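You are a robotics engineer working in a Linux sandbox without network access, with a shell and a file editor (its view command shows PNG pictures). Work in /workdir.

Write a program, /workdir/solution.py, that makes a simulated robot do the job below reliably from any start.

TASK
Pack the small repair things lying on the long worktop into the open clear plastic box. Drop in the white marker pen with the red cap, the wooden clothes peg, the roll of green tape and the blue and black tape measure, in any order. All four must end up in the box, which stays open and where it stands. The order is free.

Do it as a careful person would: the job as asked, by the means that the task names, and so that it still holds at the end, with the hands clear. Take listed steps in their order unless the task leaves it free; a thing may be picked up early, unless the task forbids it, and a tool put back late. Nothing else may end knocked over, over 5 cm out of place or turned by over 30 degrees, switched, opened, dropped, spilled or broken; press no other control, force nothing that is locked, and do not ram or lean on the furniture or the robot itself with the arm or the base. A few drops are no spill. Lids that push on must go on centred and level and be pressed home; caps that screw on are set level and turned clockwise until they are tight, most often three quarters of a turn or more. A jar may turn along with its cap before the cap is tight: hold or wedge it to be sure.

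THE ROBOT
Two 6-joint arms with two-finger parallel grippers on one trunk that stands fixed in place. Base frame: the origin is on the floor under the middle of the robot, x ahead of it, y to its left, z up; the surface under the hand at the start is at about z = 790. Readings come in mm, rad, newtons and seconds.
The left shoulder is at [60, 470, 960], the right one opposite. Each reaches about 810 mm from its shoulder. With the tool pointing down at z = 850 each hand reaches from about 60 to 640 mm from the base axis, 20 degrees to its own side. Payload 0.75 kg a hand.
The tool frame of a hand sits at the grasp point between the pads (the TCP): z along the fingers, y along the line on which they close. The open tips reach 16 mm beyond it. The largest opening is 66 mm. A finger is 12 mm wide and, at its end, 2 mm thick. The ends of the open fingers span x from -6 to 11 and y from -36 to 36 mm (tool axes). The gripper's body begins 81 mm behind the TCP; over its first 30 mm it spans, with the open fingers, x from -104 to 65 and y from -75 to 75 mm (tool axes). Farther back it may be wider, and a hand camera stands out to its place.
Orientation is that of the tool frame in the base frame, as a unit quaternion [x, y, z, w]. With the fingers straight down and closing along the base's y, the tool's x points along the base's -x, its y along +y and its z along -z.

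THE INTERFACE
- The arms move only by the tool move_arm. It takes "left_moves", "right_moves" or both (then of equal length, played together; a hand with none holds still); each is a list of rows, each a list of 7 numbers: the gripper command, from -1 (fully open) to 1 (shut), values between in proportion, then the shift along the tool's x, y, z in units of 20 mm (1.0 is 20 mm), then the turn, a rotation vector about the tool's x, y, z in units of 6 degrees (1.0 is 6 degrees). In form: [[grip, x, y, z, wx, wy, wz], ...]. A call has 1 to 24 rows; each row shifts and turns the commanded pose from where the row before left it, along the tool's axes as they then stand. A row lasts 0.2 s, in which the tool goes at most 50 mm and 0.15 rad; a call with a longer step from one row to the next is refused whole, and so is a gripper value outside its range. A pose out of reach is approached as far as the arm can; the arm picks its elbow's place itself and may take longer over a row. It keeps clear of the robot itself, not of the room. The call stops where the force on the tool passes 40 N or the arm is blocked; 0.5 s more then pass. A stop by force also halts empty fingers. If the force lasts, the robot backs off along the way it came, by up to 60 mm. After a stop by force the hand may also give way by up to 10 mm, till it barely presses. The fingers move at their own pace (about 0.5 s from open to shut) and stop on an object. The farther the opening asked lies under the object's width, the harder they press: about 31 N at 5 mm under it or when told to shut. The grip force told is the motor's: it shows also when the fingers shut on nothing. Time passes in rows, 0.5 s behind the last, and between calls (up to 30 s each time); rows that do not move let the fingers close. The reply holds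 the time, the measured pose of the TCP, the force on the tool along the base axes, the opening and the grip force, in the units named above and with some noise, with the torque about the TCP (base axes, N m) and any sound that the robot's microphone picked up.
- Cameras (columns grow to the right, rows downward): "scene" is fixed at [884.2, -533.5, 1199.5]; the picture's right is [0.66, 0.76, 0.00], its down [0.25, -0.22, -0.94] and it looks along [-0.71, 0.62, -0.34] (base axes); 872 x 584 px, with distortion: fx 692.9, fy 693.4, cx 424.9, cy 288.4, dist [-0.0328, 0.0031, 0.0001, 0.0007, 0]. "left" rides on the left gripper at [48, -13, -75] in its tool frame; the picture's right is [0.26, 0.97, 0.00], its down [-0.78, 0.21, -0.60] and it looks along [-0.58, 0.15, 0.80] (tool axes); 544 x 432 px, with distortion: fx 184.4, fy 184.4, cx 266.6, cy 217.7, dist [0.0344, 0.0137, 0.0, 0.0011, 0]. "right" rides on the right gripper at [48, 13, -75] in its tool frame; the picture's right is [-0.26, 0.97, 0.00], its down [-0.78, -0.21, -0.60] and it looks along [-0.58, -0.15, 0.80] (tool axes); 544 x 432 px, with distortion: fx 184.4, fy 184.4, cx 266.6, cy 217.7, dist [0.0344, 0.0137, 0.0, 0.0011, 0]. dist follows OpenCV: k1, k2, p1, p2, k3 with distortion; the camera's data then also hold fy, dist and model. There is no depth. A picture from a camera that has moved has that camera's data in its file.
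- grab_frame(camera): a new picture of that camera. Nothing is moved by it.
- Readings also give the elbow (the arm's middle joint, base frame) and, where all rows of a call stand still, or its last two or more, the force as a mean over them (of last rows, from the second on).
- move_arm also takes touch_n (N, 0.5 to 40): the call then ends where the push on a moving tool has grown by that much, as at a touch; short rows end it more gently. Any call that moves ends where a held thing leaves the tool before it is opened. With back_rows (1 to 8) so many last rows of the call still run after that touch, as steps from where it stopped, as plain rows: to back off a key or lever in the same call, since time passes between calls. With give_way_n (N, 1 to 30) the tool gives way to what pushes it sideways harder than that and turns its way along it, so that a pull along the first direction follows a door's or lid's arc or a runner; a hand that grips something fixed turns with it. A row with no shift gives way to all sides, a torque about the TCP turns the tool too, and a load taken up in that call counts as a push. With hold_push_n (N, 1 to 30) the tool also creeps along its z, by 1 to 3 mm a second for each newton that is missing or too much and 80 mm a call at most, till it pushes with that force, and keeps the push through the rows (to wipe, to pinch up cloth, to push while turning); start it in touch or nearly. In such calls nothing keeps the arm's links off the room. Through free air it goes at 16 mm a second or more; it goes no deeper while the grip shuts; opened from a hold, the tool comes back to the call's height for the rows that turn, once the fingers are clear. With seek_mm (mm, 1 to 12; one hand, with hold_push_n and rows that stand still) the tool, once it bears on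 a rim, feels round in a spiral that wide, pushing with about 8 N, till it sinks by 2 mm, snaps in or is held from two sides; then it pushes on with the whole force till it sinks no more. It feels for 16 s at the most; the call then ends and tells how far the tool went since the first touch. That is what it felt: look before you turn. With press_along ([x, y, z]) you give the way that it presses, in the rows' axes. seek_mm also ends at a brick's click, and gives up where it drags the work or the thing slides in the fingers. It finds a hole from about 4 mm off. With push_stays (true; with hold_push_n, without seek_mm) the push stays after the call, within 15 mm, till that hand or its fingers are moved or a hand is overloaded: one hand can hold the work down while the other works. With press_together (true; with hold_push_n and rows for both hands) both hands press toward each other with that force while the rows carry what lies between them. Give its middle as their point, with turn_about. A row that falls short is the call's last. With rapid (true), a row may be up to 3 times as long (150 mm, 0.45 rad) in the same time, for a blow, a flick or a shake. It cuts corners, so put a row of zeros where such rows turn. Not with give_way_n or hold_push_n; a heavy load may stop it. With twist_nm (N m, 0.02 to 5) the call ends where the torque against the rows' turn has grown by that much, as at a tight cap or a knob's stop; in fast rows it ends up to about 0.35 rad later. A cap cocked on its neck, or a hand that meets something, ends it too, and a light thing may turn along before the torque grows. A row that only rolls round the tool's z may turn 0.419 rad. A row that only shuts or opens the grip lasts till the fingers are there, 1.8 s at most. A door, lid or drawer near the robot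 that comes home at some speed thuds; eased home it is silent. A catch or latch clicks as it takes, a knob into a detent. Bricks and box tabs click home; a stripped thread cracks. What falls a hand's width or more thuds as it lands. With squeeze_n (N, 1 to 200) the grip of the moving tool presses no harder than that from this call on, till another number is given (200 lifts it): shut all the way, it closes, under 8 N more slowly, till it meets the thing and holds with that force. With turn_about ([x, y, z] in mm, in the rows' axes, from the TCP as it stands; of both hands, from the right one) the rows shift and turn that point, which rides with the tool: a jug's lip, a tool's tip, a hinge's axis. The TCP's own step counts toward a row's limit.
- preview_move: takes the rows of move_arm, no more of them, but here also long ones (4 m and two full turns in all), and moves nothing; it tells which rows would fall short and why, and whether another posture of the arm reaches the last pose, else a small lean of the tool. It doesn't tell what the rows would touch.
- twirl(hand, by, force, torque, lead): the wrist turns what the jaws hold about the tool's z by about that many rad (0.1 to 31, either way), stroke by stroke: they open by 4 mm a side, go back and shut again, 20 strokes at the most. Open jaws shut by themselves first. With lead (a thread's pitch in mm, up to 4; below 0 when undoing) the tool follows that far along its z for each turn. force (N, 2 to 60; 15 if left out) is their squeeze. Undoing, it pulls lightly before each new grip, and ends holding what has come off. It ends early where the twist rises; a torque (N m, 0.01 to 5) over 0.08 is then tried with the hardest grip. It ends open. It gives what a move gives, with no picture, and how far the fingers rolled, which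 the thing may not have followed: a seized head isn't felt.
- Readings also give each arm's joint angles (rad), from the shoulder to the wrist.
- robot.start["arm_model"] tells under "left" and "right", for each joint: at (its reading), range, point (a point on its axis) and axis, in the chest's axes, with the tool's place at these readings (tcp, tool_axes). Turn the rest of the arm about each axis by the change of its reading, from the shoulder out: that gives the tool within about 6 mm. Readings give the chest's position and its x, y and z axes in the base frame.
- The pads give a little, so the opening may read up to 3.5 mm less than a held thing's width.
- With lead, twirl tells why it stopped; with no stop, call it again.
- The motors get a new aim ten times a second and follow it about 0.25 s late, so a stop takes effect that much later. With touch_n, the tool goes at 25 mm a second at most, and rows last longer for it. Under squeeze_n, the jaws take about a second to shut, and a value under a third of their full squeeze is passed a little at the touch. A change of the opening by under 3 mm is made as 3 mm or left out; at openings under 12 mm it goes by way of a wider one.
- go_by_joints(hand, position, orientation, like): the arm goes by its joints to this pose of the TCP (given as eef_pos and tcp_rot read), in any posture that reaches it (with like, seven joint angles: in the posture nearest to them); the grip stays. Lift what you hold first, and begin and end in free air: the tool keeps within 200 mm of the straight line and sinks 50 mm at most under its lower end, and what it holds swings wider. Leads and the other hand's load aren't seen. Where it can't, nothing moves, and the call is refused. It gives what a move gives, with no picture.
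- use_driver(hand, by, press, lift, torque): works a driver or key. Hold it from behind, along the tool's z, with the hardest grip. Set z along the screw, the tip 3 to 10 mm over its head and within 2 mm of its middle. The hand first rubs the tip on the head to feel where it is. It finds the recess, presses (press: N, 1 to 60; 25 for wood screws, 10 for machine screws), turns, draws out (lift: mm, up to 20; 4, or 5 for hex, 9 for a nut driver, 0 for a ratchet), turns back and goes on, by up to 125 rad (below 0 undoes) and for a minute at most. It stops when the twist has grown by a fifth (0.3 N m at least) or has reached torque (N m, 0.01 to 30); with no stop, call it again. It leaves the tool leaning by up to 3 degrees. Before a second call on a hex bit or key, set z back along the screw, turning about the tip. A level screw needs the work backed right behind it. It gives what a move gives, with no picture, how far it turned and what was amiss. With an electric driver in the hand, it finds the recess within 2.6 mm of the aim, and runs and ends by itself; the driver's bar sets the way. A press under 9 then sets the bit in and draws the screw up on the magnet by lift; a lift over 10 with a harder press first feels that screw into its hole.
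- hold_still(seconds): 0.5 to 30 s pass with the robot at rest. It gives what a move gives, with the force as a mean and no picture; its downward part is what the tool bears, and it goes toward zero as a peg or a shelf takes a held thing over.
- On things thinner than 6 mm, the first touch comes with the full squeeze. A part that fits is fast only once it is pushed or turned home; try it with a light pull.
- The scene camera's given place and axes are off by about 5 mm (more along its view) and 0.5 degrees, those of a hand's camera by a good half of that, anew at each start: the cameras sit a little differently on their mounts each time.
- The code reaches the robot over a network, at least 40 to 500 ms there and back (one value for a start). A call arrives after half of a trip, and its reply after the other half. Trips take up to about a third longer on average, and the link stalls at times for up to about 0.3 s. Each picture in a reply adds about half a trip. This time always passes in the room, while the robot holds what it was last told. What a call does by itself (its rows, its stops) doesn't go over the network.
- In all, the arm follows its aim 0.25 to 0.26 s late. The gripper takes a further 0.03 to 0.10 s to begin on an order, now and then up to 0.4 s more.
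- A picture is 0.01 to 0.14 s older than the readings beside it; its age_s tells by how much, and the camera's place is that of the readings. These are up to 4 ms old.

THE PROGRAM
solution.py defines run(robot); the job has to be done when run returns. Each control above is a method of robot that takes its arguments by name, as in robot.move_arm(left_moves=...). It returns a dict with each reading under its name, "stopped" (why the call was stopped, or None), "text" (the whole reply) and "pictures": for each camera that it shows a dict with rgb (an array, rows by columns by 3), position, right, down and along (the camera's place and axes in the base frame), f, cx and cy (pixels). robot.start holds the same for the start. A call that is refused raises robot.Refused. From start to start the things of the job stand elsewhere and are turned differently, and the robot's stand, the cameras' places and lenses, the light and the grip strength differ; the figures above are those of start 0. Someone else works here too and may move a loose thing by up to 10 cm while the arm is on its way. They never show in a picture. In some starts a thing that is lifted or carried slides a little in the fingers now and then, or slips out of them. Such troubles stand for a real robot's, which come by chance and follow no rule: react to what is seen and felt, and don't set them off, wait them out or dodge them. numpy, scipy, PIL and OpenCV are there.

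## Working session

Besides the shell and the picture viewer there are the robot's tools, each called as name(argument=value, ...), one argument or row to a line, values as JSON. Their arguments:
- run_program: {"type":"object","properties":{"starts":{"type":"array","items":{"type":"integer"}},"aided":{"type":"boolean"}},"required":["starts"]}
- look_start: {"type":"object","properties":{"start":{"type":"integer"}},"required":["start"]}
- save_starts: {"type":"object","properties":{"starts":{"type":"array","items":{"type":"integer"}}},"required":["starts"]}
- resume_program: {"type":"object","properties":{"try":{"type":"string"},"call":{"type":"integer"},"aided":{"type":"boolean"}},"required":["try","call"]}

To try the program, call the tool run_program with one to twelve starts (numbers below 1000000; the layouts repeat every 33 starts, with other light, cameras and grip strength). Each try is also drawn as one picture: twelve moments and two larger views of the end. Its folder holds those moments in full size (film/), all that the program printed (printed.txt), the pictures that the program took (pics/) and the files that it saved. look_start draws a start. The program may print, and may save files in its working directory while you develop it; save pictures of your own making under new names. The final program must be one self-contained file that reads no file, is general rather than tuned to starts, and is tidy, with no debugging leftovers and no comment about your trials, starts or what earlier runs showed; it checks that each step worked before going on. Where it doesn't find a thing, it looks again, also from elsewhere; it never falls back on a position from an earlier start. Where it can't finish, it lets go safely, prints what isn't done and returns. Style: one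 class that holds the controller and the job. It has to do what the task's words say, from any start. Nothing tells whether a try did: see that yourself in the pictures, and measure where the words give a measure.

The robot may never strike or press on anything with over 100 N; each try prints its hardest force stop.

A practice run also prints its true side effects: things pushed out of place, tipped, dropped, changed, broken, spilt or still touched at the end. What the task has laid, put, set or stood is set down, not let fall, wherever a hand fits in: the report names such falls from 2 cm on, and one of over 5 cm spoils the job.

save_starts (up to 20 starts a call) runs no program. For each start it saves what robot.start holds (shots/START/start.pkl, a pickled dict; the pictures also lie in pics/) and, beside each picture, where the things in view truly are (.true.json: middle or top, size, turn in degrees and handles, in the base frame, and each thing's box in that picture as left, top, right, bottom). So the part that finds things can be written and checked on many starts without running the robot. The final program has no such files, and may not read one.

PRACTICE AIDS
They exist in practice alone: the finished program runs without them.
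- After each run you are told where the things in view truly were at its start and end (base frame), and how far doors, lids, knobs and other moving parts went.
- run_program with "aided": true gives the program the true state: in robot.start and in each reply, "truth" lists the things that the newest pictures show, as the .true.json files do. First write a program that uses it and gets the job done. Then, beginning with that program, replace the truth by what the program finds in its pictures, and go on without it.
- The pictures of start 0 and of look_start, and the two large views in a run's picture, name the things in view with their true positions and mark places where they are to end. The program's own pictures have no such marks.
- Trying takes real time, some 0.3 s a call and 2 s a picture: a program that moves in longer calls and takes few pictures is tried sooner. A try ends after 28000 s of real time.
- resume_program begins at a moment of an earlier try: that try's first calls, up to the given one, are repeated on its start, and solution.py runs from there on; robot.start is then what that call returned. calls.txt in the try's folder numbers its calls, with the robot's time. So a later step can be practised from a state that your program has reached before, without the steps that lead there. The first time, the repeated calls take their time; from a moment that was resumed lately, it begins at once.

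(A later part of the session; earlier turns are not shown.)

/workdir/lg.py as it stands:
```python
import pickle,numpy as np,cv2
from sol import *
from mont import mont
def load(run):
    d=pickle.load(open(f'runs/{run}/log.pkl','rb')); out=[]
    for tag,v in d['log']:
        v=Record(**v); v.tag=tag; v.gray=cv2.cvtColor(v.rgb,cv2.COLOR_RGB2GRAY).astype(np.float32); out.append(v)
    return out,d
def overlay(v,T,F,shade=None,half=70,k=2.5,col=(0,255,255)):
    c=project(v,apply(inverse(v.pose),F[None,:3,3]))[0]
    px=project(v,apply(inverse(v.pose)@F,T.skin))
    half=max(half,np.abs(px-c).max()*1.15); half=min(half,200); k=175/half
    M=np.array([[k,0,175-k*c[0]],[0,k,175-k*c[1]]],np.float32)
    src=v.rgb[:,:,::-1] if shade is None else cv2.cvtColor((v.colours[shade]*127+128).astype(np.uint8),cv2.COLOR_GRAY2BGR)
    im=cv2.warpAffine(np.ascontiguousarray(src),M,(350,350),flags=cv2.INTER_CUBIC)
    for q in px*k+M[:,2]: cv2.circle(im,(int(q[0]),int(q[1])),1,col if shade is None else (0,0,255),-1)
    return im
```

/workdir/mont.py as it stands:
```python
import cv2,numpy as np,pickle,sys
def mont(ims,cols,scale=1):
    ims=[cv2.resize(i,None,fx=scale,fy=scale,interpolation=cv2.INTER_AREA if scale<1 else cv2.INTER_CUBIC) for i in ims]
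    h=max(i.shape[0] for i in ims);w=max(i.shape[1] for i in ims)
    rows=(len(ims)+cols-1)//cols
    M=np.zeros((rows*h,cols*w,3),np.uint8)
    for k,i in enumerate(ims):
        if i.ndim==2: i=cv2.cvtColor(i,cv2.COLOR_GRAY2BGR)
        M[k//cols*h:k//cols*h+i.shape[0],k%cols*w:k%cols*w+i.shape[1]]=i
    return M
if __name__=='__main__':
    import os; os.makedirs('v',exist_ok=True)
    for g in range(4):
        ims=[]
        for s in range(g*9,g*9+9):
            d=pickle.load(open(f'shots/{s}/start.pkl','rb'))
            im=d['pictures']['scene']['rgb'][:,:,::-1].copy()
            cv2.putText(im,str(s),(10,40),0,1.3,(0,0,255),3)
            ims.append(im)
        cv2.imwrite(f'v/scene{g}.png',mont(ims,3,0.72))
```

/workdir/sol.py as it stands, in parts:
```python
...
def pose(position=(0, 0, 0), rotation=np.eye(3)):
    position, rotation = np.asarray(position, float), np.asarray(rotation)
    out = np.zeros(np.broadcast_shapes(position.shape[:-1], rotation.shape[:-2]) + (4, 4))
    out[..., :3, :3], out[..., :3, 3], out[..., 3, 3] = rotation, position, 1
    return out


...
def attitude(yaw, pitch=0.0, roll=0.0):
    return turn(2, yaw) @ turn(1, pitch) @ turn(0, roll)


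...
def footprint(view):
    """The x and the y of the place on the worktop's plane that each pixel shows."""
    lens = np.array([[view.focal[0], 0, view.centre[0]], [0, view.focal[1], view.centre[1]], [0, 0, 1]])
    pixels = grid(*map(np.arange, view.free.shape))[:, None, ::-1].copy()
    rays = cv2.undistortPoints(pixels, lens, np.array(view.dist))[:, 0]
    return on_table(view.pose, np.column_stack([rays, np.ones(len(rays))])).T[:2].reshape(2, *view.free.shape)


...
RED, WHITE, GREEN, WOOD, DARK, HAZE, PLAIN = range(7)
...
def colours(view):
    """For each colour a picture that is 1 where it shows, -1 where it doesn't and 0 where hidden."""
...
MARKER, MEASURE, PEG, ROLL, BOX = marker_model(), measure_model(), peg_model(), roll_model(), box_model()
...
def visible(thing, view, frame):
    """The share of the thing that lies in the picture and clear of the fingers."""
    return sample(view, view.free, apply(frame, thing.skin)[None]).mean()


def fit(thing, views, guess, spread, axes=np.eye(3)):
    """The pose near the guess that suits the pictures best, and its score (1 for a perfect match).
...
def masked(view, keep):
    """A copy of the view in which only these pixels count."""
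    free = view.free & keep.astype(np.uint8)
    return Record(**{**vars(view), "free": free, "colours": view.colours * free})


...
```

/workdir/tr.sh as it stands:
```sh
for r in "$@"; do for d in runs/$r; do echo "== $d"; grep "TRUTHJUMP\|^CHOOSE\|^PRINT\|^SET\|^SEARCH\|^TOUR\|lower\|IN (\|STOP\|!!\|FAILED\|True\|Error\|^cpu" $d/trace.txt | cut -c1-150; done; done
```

```bash
cd /workdir; grep -n "note\|CHOOSE\|PRINT\|INSPECT\|TOUR\|SEARCH" runs/019_start61/trace.txt | sed -n 20,75p | cut -c1-190; sh tr.sh 019_start39 019_start54 019_start59 | grep -v "note roll"
```

```text
73:  note clothes peg (470.7 155.2 795.0 y67 p0 r0) score 0.66  truth [475.0, 159.0, 795.0] y68.0 t0
78:  note clothes peg (523.8 198.6 795.0 y-112 p0 r0) score 0.55  truth [528.0, 204.0, 795.0] y66.0 t0
79:CHOOSE clothes peg (3.8 -2.1 16.4 y-17 p32 r-178) cost 28 gap 34 left 
84:  note clothes peg (523.6 199.9 795.0 y-114 p0 r0) score 0.62  truth [528.0, 204.0, 795.0] y66.0 t0
87:  note clothes peg (524.8 202.5 795.0 y-114 p0 r0) score 0.62  truth [528.0, 204.0, 795.0] y66.0 t0
109:INSPECT_BOX [193 329s]
111:  note box (418.6 -99.0 790.0 y166 p0 r0) score 0.52  truth [424.0, -99.0, 820.0] y166.0 t0
112:  note roll of tape (456.1 -110.9 803.9 y-24 p3 r3) score 0.53 IN (-39.3 2.2 13.9 y171 p3 r3) truth [461.0, -110.0, 803.0] y-50.0 t0
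113:  note tape measure (392.0 -88.3 829.0 y169 p5 r4) score 0.59 IN (28.4 -3.7 39.0 y4 p5 r4) truth [396.0, -87.0, 827.0] y-8.0 t0
114:  note clothes peg (310.4 7.8 795.0 y90 p0 r0) score 0.85  truth [460.0, -104.0, 818.0] y-59.0 t0
115:CHOOSE clothes peg (9.4 0.5 13.6 y179 p-0 r-178) cost 2 gap 34 right 
119:  note clothes peg (304.5 7.5 795.0 y91 p0 r0) score 0.44  truth [460.0, -104.0, 818.0] y-59.0 t0
122:PRINT Looking again: the clothes peg is no longer where it was.
123:TOUR [215 374s]
127:  note box (418.8 -98.9 790.0 y166 p0 r0) score 0.49  truth [424.0, -99.0, 820.0] y166.0 t0
128:SEARCH [268 466s]
129:  note clothes peg (308.3 -39.4 795.0 y90 p0 r0) score 0.40  truth [460.0, -104.0, 818.0] y-59.0 t0
130:  note marker pen (474.3 269.3 799.0 y-139 p0 r0) score 0.66  truth [476.0, 271.0, 799.0] y-139.0 t0
131:CHOOSE clothes peg (14.8 1.2 13.9 y-174 p-2 r-177) cost 3 gap 33 right 
135:PRINT Looking again: the clothes peg is no longer where it was.
136:TOUR [294 518s]
139:  note box (418.8 -99.0 790.0 y165 p0 r0) score 0.51  truth [424.0, -99.0, 820.0] y166.0 t0
140:SEARCH [345 603s]
141:  note clothes peg (308.7 -80.9 795.0 y90 p0 r0) score 0.39  truth [460.0, -104.0, 818.0] y-59.0 t0
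142:  note marker pen (474.3 269.3 799.0 y-139 p0 r0) score 0.66  truth [476.0, 271.0, 799.0] y-139.0 t0
143:CHOOSE marker pen (-7.8 0.1 11.8 y-0 p22 r180) cost 24 gap 40 left 
147:  note marker pen (474.7 269.8 799.0 y-139 p0 r0) score 0.62  truth [476.0, 271.0, 799.0] y-139.0 t0
151:  note marker pen (475.0 270.0 799.0 y-140 p0 r0) score 0.57  truth [476.0, 271.0, 799.0] y-139.0 t0
169:INSPECT_BOX [397 698s]
171:  note box (418.5 -99.1 790.0 y166 p0 r0) score 0.52  truth [424.0, -99.0, 820.0] y166.0 t0
172:  note tape measure (391.7 -88.1 828.9 y171 p6 r6) score 0.55 IN (28.7 -4.0 38.9 y6 p6 r6) truth [396.0, -87.0, 827.0] y-8.0 t0
173:  note marker pen (305.8 78.8 799.0 y89 p0 r0) score 0.63  truth [425.0, -116.0, 837.0] y172.0 t52
174:CHOOSE marker pen (-13.6 0.4 11.0 y179 p7 r-178) cost 8 gap 40 right 
178:PRINT Looking again: the marker pen is no longer where it was.
179:TOUR [416 738s]
182:  note box (418.8 -99.0 790.0 y166 p0 r0) score 0.49  truth [424.0, -99.0, 820.0] y166.0 t0
183:SEARCH [467 824s]
184:  note clothes peg (308.1 -78.1 795.0 y-91 p0 r0) score 0.39  truth [460.0, -104.0, 818.0] y-60.0 t0
185:SEARCH [489 863s]
209:  note marker pen (299.0 124.9 799.0 y-90 p0 r0) score 0.49  truth [425.0, -116.0, 837.0] y172.0 t52
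210:CHOOSE marker pen (26.6 -0.4 12.2 y-2 p15 r-179) cost 16 gap 40 right 
214:PRINT Looking again: the marker pen is no longer where it was.
215:TOUR [515 913s]
218:  note box (418.8 -99.0 790.0 y166 p0 r0) score 0.50  truth [424.0, -99.0, 820.0] y166.0 t0
219:SEARCH [566 996s]
220:  note clothes peg (310.0 7.3 795.0 y-90 p0 r0) score 0.87  truth [460.0, -104.0, 818.0] y-60.0 t0
221:SEARCH [604 1064s]
234:  note marker pen (420.4 -116.6 836.7 y172 p-5 r0) score 0.56 IN (-5.9 16.7 46.7 y6 p-5 r0) truth [425.0, -116.0, 837.0] y172.0 t52
235:CHOOSE clothes peg (-10.4 -0.9 13.8 y3 p-1 r-178) cost 23 gap 33 right 
239:  note clothes peg (304.4 7.1 795.0 y-90 p0 r0) score 0.45  truth [460.0, -104.0, 818.0] y-60.0 t0
243:PRINT Looking again: the clothes peg is no longer where it was.
244:TOUR [651 1157s]
248:  note box (418.8 -99.0 790.0 y166 p0 r0) score 0.50  truth [424.0, -99.0, 820.0] y166.0 t0
249:SEARCH [704 1242s]
250:  note clothes peg (310.1 21.1 795.0 y90 p0 r0) score 0.86  truth [460.0, -104.0, 818.0] y-60.0 t0
251:CHOOSE clothes peg (5.0 0.3 13.5 y-179 p0 r-179) cost 21 gap 37 right 
== runs/019_start39
   TRUTHJUMP [9] chopstick [650.0, 675.0, 905.0] -> [664.0, 674.0, 905.0]
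   TRUTHJUMP [10] chopstick [664.0, 674.0, 905.0] -> [650.0, 675.0, 905.0]
   TRUTHJUMP [10] chopstick [650.0, 675.0, 905.0] -> [664.0, 674.0, 905.0]
   TRUTHJUMP [10] chopstick [664.0, 674.0, 905.0] -> [678.0, 673.0, 904.0]
   TRUTHJUMP [11] chopstick [678.0, 673.0, 904.0] -> [650.0, 675.0, 905.0]
   TRUTHJUMP [11] chopstick [650.0, 675.0, 905.0] -> [664.0, 674.0, 905.0]
CHOOSE roll of tape (-22.2 8.3 14.1 y-105 p9 r-180) cost 4 gap 37 right 
  lower (-39.0 1.6 21.0 y-163 p-1 r1) tool (505.4 -71.0 825.6 y-116 p11 r-180) cost 1
CHOOSE tape measure (6.5 -0.0 21.2 y-180 p-8 r180) cost 4 gap 58 right 
  lower (32.9 8.3 46.0 y-0 p0 r-1) tool (454.7 -51.4 855.3 y-29 p-8 r-179) cost 5
  note tape measure (461.3 -52.8 828.5 y148 p1 r-1) score 0.60 IN (28.7 2.7 38.5 y-5 p1 r-1) truth [463.0, -54.0, 827.0] y-31.0 t1
CHOOSE clothes peg (-7.8 0.2 14.1 y-1 p6 r179) cost 24 gap 34 left RELAY
   TRUTHJUMP [147] clothes peg [417.0, 259.0, 795.0] -> [455.0, 216.0, 795.0]
   TRUTHJUMP [148] clothes peg [455.0, 216.0, 795.0] -> [479.0, 189.0, 795.0]
PRINT Looking again: the clothes peg is no longer where it was.
TOUR [149 309s]
   TRUTHJUMP [156] chopstick [664.0, 674.0, 905.0] -> [650.0, 675.0, 905.0]
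   TRUTHJUMP [156] chopstick [650.0, 675.0, 905.0] -> [664.0, 674.0, 905.0]
   TRUTHJUMP [157] chopstick [664.0, 674.0, 905.0] -> [650.0, 675.0, 905.0]
   TRUTHJUMP [157] chopstick [650.0, 675.0, 905.0] -> [664.0, 674.0, 905.0]
   TRUTHJUMP [158] chopstick [664.0, 674.0, 905.0] -> [650.0, 675.0, 905.0]
   TRUTHJUMP [158] chopstick [650.0, 675.0, 905.0] -> [664.0, 674.0, 905.0]
CHOOSE clothes peg (-7.8 0.2 14.1 y-1 p6 r179) cost 24 gap 34 left RELAY
SET_DOWN [215 439s]
  lower (156.4 36.7 6.5 y-3 p-0 r0) tool (337.5 -29.9 810.1 y151 p6 r-180) cost 0
SEARCH [233 471s]
CHOOSE clothes peg (6.3 -0.1 14.1 y-179 p6 r180) cost 5 gap 34 right 
  has_moved clothes peg True apart 22.2 score 0.74 old 0.58
  lower (-37.9 -2.1 44.0 y-137 p9 r2) tool (514.3 -80.8 846.8 y-161 p18 r178) cost 6
  note tape measure (461.0 -53.1 829.4 y149 p2 r-1) score 0.60 IN (29.1 3.0 39.4 y-5 p2 r-1) truth [463.0, -54.0, 827.0] y-31.0 t1
  note clothes peg (513.2 -81.4 821.3 y-162 p-10 r0) score 0.52 IN (-30.2 5.3 31.3 y45 p-10 r-0) truth [517.0, -82.0, 818.0] y19.0 t0
CHOOSE marker pen (-9.1 -0.1 8.7 y-0 p-30 r-179) cost 20 gap 39 left 
  lower (-1.5 -22.6 71.4 y178 p0 r-9) tool (492.7 -38.4 869.8 y-23 p-29 r169) cost 14
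  note tape measure (460.9 -54.0 831.6 y147 p-3 r0) score 0.55 IN (28.5 4.3 41.6 y-8 p-3 r0) truth [463.0, -53.0, 827.0] y-31.0 t1
  note marker pen (501.4 -48.9 839.5 y-32 p10 r-0) score 0.55 IN (-5.9 -17.9 49.5 y174 p10 r0) truth [504.0, -51.0, 840.0] y-32.0 t21
PRINT All four things are in the box.
cpu 134.153636145 calls 337
== runs/019_start54
CHOOSE roll of tape (-9.7 -21.6 12.6 y-18 p2 r180) cost 49 gap 37 right RELAY
SET_DOWN [68 129s]
  lower (10.8 193.0 12.3 y-112 p-0 r2) tool (348.6 49.3 812.3 y-47 p2 r-178) cost 16
SEARCH [84 162s]
CHOOSE roll of tape (17.6 16.4 14.3 y143 p-9 r-179) cost 31 gap 39 left 
  lower (39.6 -0.3 29.7 y119 p3 r12) tool (550.9 49.0 834.6 y-13 p-19 r172) cost 26
CHOOSE tape measure (12.0 0.3 20.9 y180 p-29 r-179) cost 24 gap 56 right 
  lower (-35.2 9.3 51.1 y177 p5 r2) tool (540.4 -18.5 862.0 y81 p-34 r178) cost 17
  note tape measure (548.0 -1.1 832.0 y-100 p0 r15) score 0.62 IN (-28.2 1.4 42.0 y180 p0 r15) truth [546.0, 0.0, 827.0] y80.0 t1
CHOOSE clothes peg (-2.8 -0.2 15.8 y-1 p23 r-180) cost 8 gap 34 left 
  lower (38.7 0.5 41.8 y48 p2 r-1) tool (561.7 62.7 846.6 y127 p25 r179) cost 4
  note tape measure (547.7 -0.1 832.4 y-100 p-4 r15) score 0.62 IN (-27.8 1.6 42.4 y180 p-4 r15) truth [546.0, 0.0, 827.0] y80.0 t1
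  note clothes peg (564.3 62.9 817.3 y-54 p2 r0) score 0.50 IN (37.0 -4.4 27.3 y-134 p2 r0) truth [563.0, 64.0, 818.0] y-54.0 t0
CHOOSE marker pen (20.3 -0.5 11.0 y1 p6 r-178) cost 22 gap 41 left 
  lower (0.6 -21.7 68.4 y2 p8 r-28) tool (573.9 45.7 863.2 y80 p13 r151) cost 16
  note tape measure (547.0 0.8 833.3 y-98 p-4 r14) score 0.61 IN (-27.2 2.3 43.3 y-179 p-4 r14) truth [546.0, 1.0, 827.0] y81.0 t1
  note clothes peg (564.2 62.9 818.1 y-53 p-0 r0) score 0.41 IN (36.8 -4.3 28.1 y-134 p-0 r-0) truth [562.0, 64.0, 818.0] y-54.0 t0
  note marker pen (578.3 22.8 842.0 y88 p17 r0) score 0.57 IN (-0.3 -24.9 52.0 y8 p17 r-0) truth [579.0, 24.0, 841.0] y89.0 t17
PRINT All four things are in the box.
cpu 128.282954397 calls 286
== runs/019_start59
CHOOSE roll of tape (22.1 -8.9 15.8 y68 p15 r-179) cost 25 gap 38 right 
  lower (-39.3 -1.8 25.2 y33 p-5 r-8) tool (528.1 -21.1 833.9 y-177 p20 r172) cost 16
CHOOSE tape measure (11.0 0.2 21.0 y-180 p-28 r-179) cost 24 gap 57 left 
  lower (33.6 -11.6 48.5 y9 p5 r-4) tool (546.1 41.3 857.9 y-89 p-33 r-175) cost 16
  note tape measure (547.0 27.1 829.0 y93 p-2 r-1) score 0.71 IN (29.6 -7.8 39.0 y11 p-2 r-1) truth [546.0, 22.0, 827.0] y93.0 t1
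CHOOSE clothes peg (0.6 -0.2 16.4 y177 p29 r179) cost 24 gap 34 left 
  lower (-28.0 3.0 48.3 y-140 p-5 r5) tool (527.6 -29.1 854.7 y120 p34 r174) cost 17
  note tape measure (547.2 27.1 829.0 y93 p-2 r-2) score 0.71 IN (29.7 -7.7 39.0 y11 p-2 r-2) truth [546.0, 22.0, 827.0] y94.0 t1
  note clothes peg (524.0 -31.5 819.5 y-62 p3 r-0) score 0.62 IN (-31.5 7.4 29.5 y-145 p3 r0) truth [522.0, -36.0, 819.0] y117.0 t90
CHOOSE marker pen (2.3 0.0 12.2 y-2 p20 r180) cost 14 gap 40 left 
  lower (-1.8 20.0 70.0 y2 p-0 r-21) tool (511.7 2.3 870.4 y77 p19 r158) cost 11
  note tape measure (547.6 27.1 828.5 y93 p-2 r-2) score 0.52 IN (29.6 -8.4 38.5 y11 p-2 r-2) truth [546.0, 22.0, 827.0] y93.0 t1
  note marker pen (517.2 1.1 841.1 y85 p-13 r-0) score 0.72 IN (-0.2 18.2 51.1 y3 p-13 r0) truth [516.0, -4.0, 842.0] y85.0 t36
PRINT All four things are in the box.
cpu 120.083212634 calls 234
```

```bash
cd /workdir; dmesg 2>/dev/null | grep -i "oom\|killed" | tail -5; cat > q5.py <<'E'
from lg import *
import glob
for r in sorted(glob.glob('runs/019*/log.pkl')):
    d=pickle.load(open(r,'rb')); print(r,d['front'])
vs,d=load('019_start61')
ks=[k for k,v in enumerate(vs) if 193<v.call<212]; print(ks)
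F=pose((310.4,7.8,795),attitude(np.pi/2)); ims=[]
for k in ks:
    v=vs[k]; v.colours=colours(v); m=masked(v,footprint(v)[0]>d['front']+3)
    print(k,visible(PEG,m,F),fit(PEG,[m],F,np.zeros(6))[1])
    ims+=[overlay(m,PEG,F),overlay(m,PEG,F,WOOD)]
cv2.imwrite('v/a.png',np.vstack([np.hstack(ims[0::2]),np.hstack(ims[1::2])]))
E
python q5.py
```

```text
runs/019_start35/log.pkl 222
runs/019_start37/log.pkl 270
runs/019_start39/log.pkl 264
runs/019_start43/log.pkl 268
runs/019_start52/log.pkl 310
runs/019_start54/log.pkl 312
runs/019_start59/log.pkl 268
runs/019_start61/log.pkl 308
runs/019_start64/log.pkl 312
[44, 45, 46, 47]
44 0.0 -0.0
45 0.0 -0.0
46 0.44545454545454544 0.6386721134185791
47 0.4090909090909091 0.7846881747245789
```

View /workdir/v/a.png

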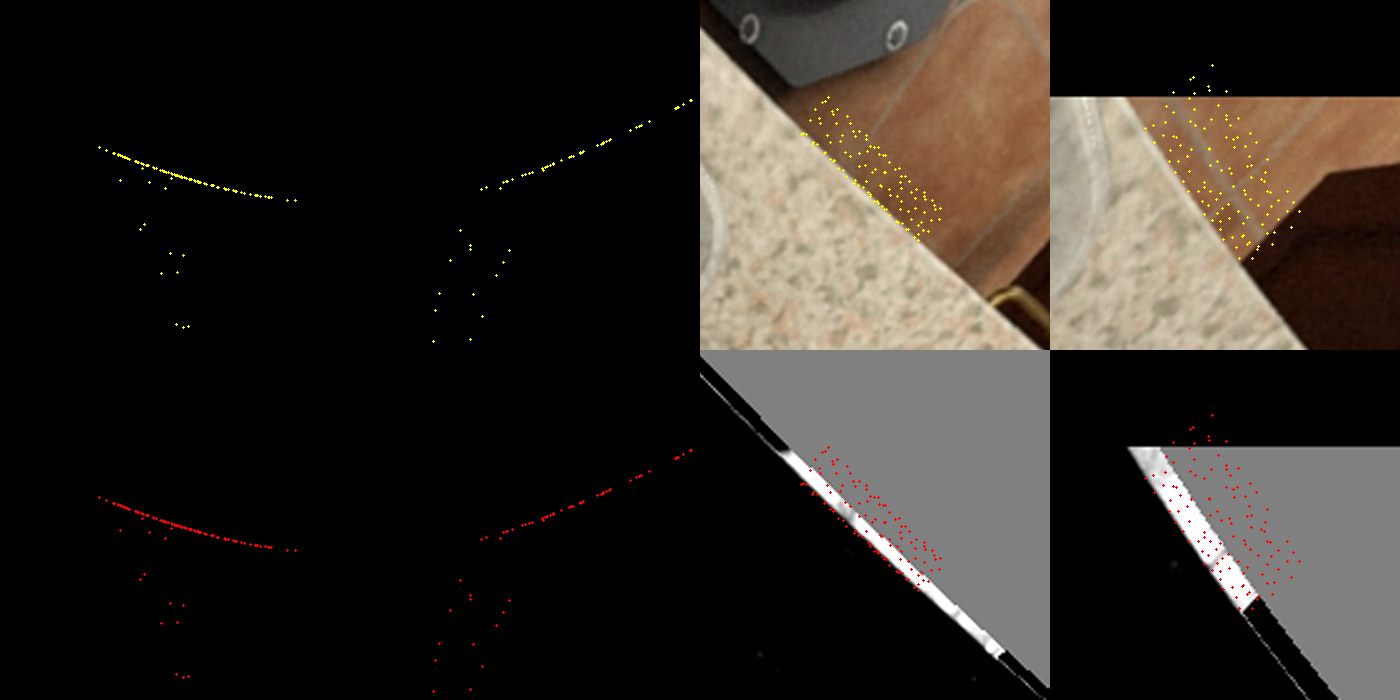

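```bash
cd /workdir; ls; wc -l src/*.py; cat src/a_geom.py src/b_map.py
```

```text
__pycache__
ana1.py
b1.py
bd.py
dev.py
ed.py
ev.py
f1.py
f2.py
f3.py
fb.py
fm.py
fr.py
ft.py
h1.py
h2.py
lg.py
m2.py
m3.py
mk.sh
mont.py
pics
pl.py
pl2.py
q1.py
q2.py
q3.py
q4.py
q5.py
runs
sh1.py
shim.py
shots
sol.py
solution.py
src
src_old1
src_old2
src_old3
start0
t1.py
t2.py
t3.py
t4.py
t5.py
t6.py
t7.py
tab.py
tab2.py
tr.sh
v
vis.py
wrap.py
x1.py
x2.py
  126 src/a_geom.py
  187 src/b_map.py
  310 src/c_see.py
  163 src/d_plan.py
  511 src/e_ctrl.py
 1297 total
"""Pack the marker pen, the tape measure, the peg and the roll of tape into the clear box.

The pictures of both hands are tied together by the speckles of the worktop.  That map gives the
true pose of a hand in every later picture, whatever the soft joints read.  Things are found by
fitting coloured models to several pictures, and grips and places are searched for against
models of the gripper, the box and what already lies in it.

Lengths are in mm and angles in rad; poses are 4 x 4 matrices, single or stacked.
"""
from types import SimpleNamespace as Record

import cv2
import numpy as np
from scipy.spatial.transform import Rotation

TABLE = 790.0
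SIDE = {"left": 1, "right": -1}
OTHER = {"left": "right", "right": "left"}

# ---------------------------------------------------------------------------------------- geometry


def pose(position=(0, 0, 0), rotation=np.eye(3)):
    position, rotation = np.asarray(position, float), np.asarray(rotation)
    out = np.zeros(np.broadcast_shapes(position.shape[:-1], rotation.shape[:-2]) + (4, 4))
    out[..., :3, :3], out[..., :3, 3], out[..., 3, 3] = rotation, position, 1
    return out


def turn(axis, angle):
    """Rotations about the x (0), y (1) or z (2) axis."""
    i, j = (axis + 1) % 3, (axis + 2) % 3
    out = np.zeros(np.shape(angle) + (3, 3))
    out[..., axis, axis] = 1
    out[..., i, i] = out[..., j, j] = np.cos(angle)
    out[..., j, i] = np.sin(angle)
    out[..., i, j] = -out[..., j, i]
    return out


def attitude(yaw, pitch=0.0, roll=0.0):
    return turn(2, yaw) @ turn(1, pitch) @ turn(0, roll)


def rotation_vector(rotation):
    return Rotation.from_matrix(rotation).as_rotvec()


def inverse(frame):
    back = np.swapaxes(frame[..., :3, :3], -1, -2)
    return pose(-(back @ frame[..., :3, 3:])[..., 0], back)


def apply(frame, points):
    """Points (..., n, 3) of a frame, in the axes that the frame is given in."""
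    frame = frame.astype(points.dtype)
    return points @ np.swapaxes(frame[..., :3, :3], -1, -2) + frame[..., None, :3, 3]


def raised(frame, height):
    return pose(np.multiply.outer(height, (0, 0, 1))) @ frame


def nudged(frame, step):
    """The frame shifted by step[:3] and turned in place by the rotation vector step[3:]."""
    return pose(frame[:3, 3] + step[..., :3], Rotation.from_rotvec(step[..., 3:]).as_matrix() @ frame[:3, :3])


def grid(*axes):
    return np.stack(np.meshgrid(*axes, indexing="ij"), -1).reshape(-1, len(axes)).astype(np.float32)


def pointing_down(position, yaw=0.0, lean=0.0):
    """A tool pose with the camera on the robot's side and the fingers leaning away toward yaw."""
    return pose(position, attitude(yaw, np.pi - lean))


# -------------------------------------------------------------------------------------------- arms

UPPER_ARM, FOREARM, HAND = 305.9, 300.0, 199.7
PLAY = np.array([0.003, 0.018, 0.008, 0.002, 0.006, 0.006])  # how far friction holds each joint back


def forward(shoulder, angles):
    """The tool pose for the angles waist, shoulder, elbow, forearm roll, wrist pitch, wrist roll."""
    waist, upper, bend, twist, pitch, roll = angles
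    rotation = attitude(waist, upper + bend) @ attitude(twist, pitch) @ turn(2, roll)
    links = UPPER_ARM * turn(1, upper)[:, 2] + FOREARM * turn(1, upper + bend)[:, 2]
    return pose(shoulder + turn(2, waist) @ links + HAND * rotation[:, 2], rotation)


def wrist_angles(angles, rotation):
    """The last three angles that give the tool this rotation behind the first three."""
    m = np.swapaxes(attitude(angles[0], angles[1] + angles[2]), -1, -2) @ rotation
    return [np.arctan2(m[..., 1, 2], m[..., 0, 2]), np.arccos(np.clip(m[..., 2, 2], -1, 1)),
            np.arctan2(m[..., 2, 1], -m[..., 2, 0])]


def wrist_offset(shoulder, tool):
    return tool[..., :3, 3] - HAND * tool[..., :3, 2] - shoulder


def span(shoulder, tool):
    return np.linalg.norm(wrist_offset(shoulder, tool), axis=-1)


def backward(shoulder, tool, straightest=0.91):
    """The angles that give this tool pose, with the elbow up and the cosine of its bend limited."""
    wrist, length = wrist_offset(shoulder, tool), span(shoulder, tool)
    cosine = (length ** 2 - UPPER_ARM ** 2 - FOREARM ** 2) / (2 * UPPER_ARM * FOREARM)
    bend = np.arccos(np.clip(cosine, -1, straightest))
    upper = np.arccos(wrist[..., 2] / length) - np.arctan2(FOREARM * np.sin(bend), UPPER_ARM + FOREARM * np.cos(bend))
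    angles = [np.arctan2(wrist[..., 1], wrist[..., 0]), upper, bend]
    return np.stack(angles + wrist_angles(angles, tool[..., :3, :3]), -1)


def rows_between(start, end, grip):
    """The rows of move_arm that lead from one commanded pose to the next."""
    step = inverse(start) @ end
    shift, spin = step[:3, 3], rotation_vector(step[:3, :3])
    count = int(max(np.linalg.norm(shift) / 48, np.linalg.norm(spin) / 0.145)) + 1
    return [[float(value) for value in
             (grip, *Rotation.from_rotvec(-spin * k / count).apply(shift) / count / 20, *np.degrees(spin) / count / 6)]
            for k in range(count)]


# ------------------------------------------------------------------------------- pictures, the map

MAP_CORNER = np.array([170, -520])
MAP = np.dstack([*np.mgrid[170:780, -520:560], np.full((610, 1080), TABLE)]).astype(np.float32)
# What a hand's camera sees of a finger's outline: back edge, tip, front edge; y counts from the pad.
FINGER_OUTLINE = np.array([[16.3, 17.9, -20], [9.8, -0.25, 16], [0, -0.75, 14.75], [-12.8, 2.85, -20]])


def make_view(picture, slack):
    """A picture with its camera; slack is how far off its pose may be (mm, rad)."""
    u, _, vt = np.linalg.svd(np.array([picture["right"], picture["down"], picture["along"]], float).T)
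    frame = pose(picture["position"], u @ vt)
    rgb = np.ascontiguousarray(picture["rgb"])
    return Record(rgb=rgb, gray=cv2.cvtColor(rgb, cv2.COLOR_RGB2GRAY).astype(np.float32),
                  focal=(float(picture["f"]), float(picture.get("fy", picture["f"]))),
                  centre=(float(picture["cx"]), float(picture["cy"])),
                  dist=[float(k) for k in picture.get("dist", np.zeros(5))],
                  pose=frame, guess=frame, slack=np.repeat(slack, 3), free=np.ones(rgb.shape[:2], np.uint8))


def project(view, points):
    """Pixels of points that are given in the camera's axes."""
    depth = np.maximum(points[..., 2], 1e-3)
    x, y = np.clip(points[..., 0] / depth, -2.5, 2.5), np.clip(points[..., 1] / depth, -2.5, 2.5)
    k1, k2, p1, p2, k3 = view.dist
    r = x * x + y * y
    gain = 1 + r * (k1 + r * (k2 + r * k3)) + 2 * p1 * y + 2 * p2 * x
    return np.stack([view.focal[0] * (x * gain + p2 * r) + view.centre[0],
                     view.focal[1] * (y * gain + p1 * r) + view.centre[1]], -1).astype(np.float32)


def sample(view, image, points):
    """The image's values where these points (rows, columns, 3) of the room show; 0 outside it."""
    return cv2.remap(image, project(view, apply(inverse(view.pose), points)), None, cv2.INTER_LINEAR)


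def on_table(camera, rays):
    """Where rays, given in a camera's axes, meet the worktop's plane; far off if they rise."""
    rays = rays @ camera[:3, :3].T
    return camera[:3, 3] + rays * (TABLE - camera[2, 3]) / np.minimum(rays[:, 2:], -1e-3)


def footprint(view):
    """The x and the y of the place on the worktop's plane that each pixel shows."""
    lens = np.array([[view.focal[0], 0, view.centre[0]], [0, view.focal[1], view.centre[1]], [0, 0, 1]])
    pixels = grid(*map(np.arange, view.free.shape))[:, None, ::-1].copy()
    rays = cv2.undistortPoints(pixels, lens, np.array(view.dist))[:, 0]
    return on_table(view.pose, np.column_stack([rays, np.ones(len(rays))])).T[:2].reshape(2, *view.free.shape)


def finger_outlines(width):
    return np.array([(FINGER_OUTLINE + (0, width / 2, 0)) * (1, side, 1) for side in (1, -1)])


def mask_fingers(view, mount, width):
    hidden = np.zeros_like(view.free)
    for back, tip, tip_end, front in project(view, apply(inverse(mount), finger_outlines(width))):
        corners = [tip + 14 * (back - tip), tip, tip_end, tip_end + 14 * (front - tip_end)]
        cv2.fillConvexPoly(hidden, np.round(corners).astype(np.int32), 1)
    view.free = 1 - cv2.dilate(hidden, np.ones((5, 5)))


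def calibrate(views, mount, width):
    """Shift a camera's mount till the model of the fingers lies on their edges in its pictures."""
    gray = cv2.GaussianBlur(np.median([view.gray for view in views], 0).astype(np.float32), (0, 0), 0.8)
    outlines = finger_outlines(width)
    outlines[1] = outlines[1, ::-1]
    edges = np.array([[a + share * (b - a), a + (share + 0.01) * (b - a)] for outline in outlines
                      for a, b in zip(outline, outline[1:]) for share in np.linspace(0.2, 0.8, 8)])

    def pixels(shift):
        return project(views[0], apply(inverse(pose(shift) @ mount), edges))

    def shade(at):
        return cv2.remap(gray, at.astype(np.float32), None, cv2.INTER_LINEAR)

    along = np.diff(pixels(np.zeros(3)), axis=1)[:, 0]
    outward = along[:, ::-1] * (-1, 1) / np.linalg.norm(along, axis=1, keepdims=True)
    shifts = grid(*[np.arange(-12, 12.1, 1.0)] * 3)
    for finer in (0.2, 0):
        at = np.array([pixels(shift)[:, 0] for shift in shifts])
        best = shifts[np.argmax((shade(at + 1.2 * outward) - shade(at - 1.2 * outward)).sum(1))]
        shifts = best + finer * grid(*[np.arange(-6, 7)] * 3)
    return pose(best) @ mount


def masked_blur(image, mask, sigma):
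    return cv2.GaussianBlur(image * mask, (0, 0), sigma) / (cv2.GaussianBlur(mask, (0, 0), sigma) + 1e-4)


def flatten(view):
    """Lay the picture on the worktop: its speckles on the map's grid, and how sharp each place is."""
    rays = MAP - view.pose[:3, 3].astype(np.float32)
    distance = np.linalg.norm(rays, axis=-1)
    ahead = np.abs(rays @ view.pose[:3, 2].astype(np.float32)) / distance
    blur = distance ** 2 * ahead ** 1.5 / float((view.pose[2, 3] - TABLE) * view.focal[0])
    gray = sample(view, view.gray, MAP)
    mask = (sample(view, view.free * np.float32(1), MAP) > 0.99) & (blur < view.focal[0] / 80 + 1.5)
    mask &= cv2.erode(gray, np.ones((5, 5))) > 0.45 * np.percentile(gray[mask], 70) if mask.any() else False
    mask, shade = mask.astype(np.float32), np.log(gray + 10)
    fine = masked_blur(shade, mask, 1) - masked_blur(shade, mask, 5)
    view.texture = np.clip(fine / np.sqrt(masked_blur(fine * fine, mask, 8) + 1e-5), -2.5, 2.5) * mask
    view.weight = mask / (blur ** 2 + 0.5)


def link(a, b, reach, step=20, half=16):
    """Match patches of speckles between two flattened views, up to reach apart; None if few agree."""
    cover_a, cover_b = (cv2.blur(np.sign(view.weight), (2 * half, 2 * half)) for view in (a, b))
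    usable, wide, pairs = (cover_a > 0.85) & (cover_b > 0.5), half + reach, []
    for i, j in grid(*(np.arange(wide, size - wide, step) for size in usable.shape)).astype(int):
        if not usable[i, j]:
            continue
        fit = cv2.matchTemplate(b.texture[i - wide:i + wide, j - wide:j + wide],
                                a.texture[i - half:i + half, j - half:j + half], cv2.TM_CCOEFF_NORMED)
        fit[fit > 0.9999] = 0
        _, peak, _, (column, row) = cv2.minMaxLoc(fit)
        if peak > 0.4 and 0 < min(row, column) and max(row, column) < 2 * reach:
            before, after = fit[[row - 1, row], [column, column - 1]], fit[[row + 1, row], [column, column + 1]]
            found = (row, column) + 0.5 * (before - after) / (before + after - 2 * peak - 1e-9) - reach + (i, j)
            pairs.append([i, j, *found, 0.1 * np.sqrt(1 / max(a.weight[i, j], 0.02) + 1 / max(b.weight[i, j], 0.02))])
    if len(pairs) < 12:
        return None
    pairs = np.array(pairs)
    pairs[:, :4] += np.tile(MAP_CORNER - 0.5, 2)
    agree = cv2.findHomography(pairs[:, :2], pairs[:, 2:4], cv2.RANSAC, 2.0)[1]
    if agree is None or agree.sum() < 12:
        return None
    pairs = pairs[agree[:, 0] > 0]
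    rays = apply(inverse(a.pose), np.column_stack([pairs[:, :2], np.full(len(pairs), TABLE)]))
    return Record(a=a, b=b, rays=rays, b_pose=b.pose, places=pairs[:, 2:4], sigma=pairs[:, 4:])


def adjust(views, links):
    """Move the cameras, each within its slack, till the linked speckles coincide."""
    def misfit(tie, step):
        seen = apply(inverse(nudged(tie.b.pose, step[6:])), on_table(nudged(tie.a.pose, step[:6]), tie.rays))
        return (on_table(tie.b_pose, seen)[:, :2] - tie.places) / tie.sigma

    columns = {id(view): np.arange(6) + 6 * k for k, view in enumerate(views)}
    stiffness = np.concatenate([view.slack for view in views]) ** -2.0
    for tolerance in (100, 100, 16, 4, 4, 4):
        normal = np.diag(stiffness)
        slope = stiffness * np.concatenate([np.r_[(view.pose - view.guess)[:3, 3],
                                                  rotation_vector(view.pose[:3, :3] @ view.guess[:3, :3].T)]
                                            for view in views])
        for tie in links:
            error = misfit(tie, np.zeros(12))
            change = np.stack([(misfit(tie, step) - error) / 1e-5 for step in 1e-5 * np.eye(12)], -1)
            trust = 1 / (1 + (error ** 2).sum(1) / tolerance)
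            both = np.r_[columns[id(tie.a)], columns[id(tie.b)]]
            normal[np.ix_(both, both)] += np.einsum("nki,nkj,n->ij", change, change, trust)
            slope[both] += np.einsum("nki,nk,n->i", change, error, trust)
        for view, step in zip(views, -np.linalg.solve(normal, slope).reshape(-1, 6)):
            view.pose = nudged(view.pose, step)


def build_map(views):
    """Settle the poses of the views, the first of which overlooks all others, and merge them."""
    for view in views:
        flatten(view)
    links = [tie for view in views[1:] if (tie := link(view, views[0], 60))]
    for last in (False, True):
        adjust(views, links)
        for view in views:
            flatten(view)
        if not last:
            links = [tie for k, a in enumerate(views) for b in views[:k] if (tie := link(a, b, 6))]
    tied = [view for view in views if any(view is tie.a or view is tie.b for tie in links)]
    weight = sum(view.weight for view in tied or views)
    texture = sum(view.texture * view.weight for view in tied or views) / (weight + 1e-6)
    above = pose((400, 0, 2000))
    return Record(texture=texture, weight=weight, pose=above, guess=above, slack=np.full(6, 1e-6))


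def locate(view, table_map):
    """Correct the view's pose by the map; False if its speckles aren't recognised."""
    step = int(np.clip((view.pose[2, 3] - TABLE) / 14, 8, 20))
    for reach in (32, 4):
        flatten(view)
        tie = link(view, table_map, reach, step)
        if tie is None or len(tie.rays) < 30:
            view.pose = view.guess
            return False
        adjust([view, table_map], [tie])
    return True
```

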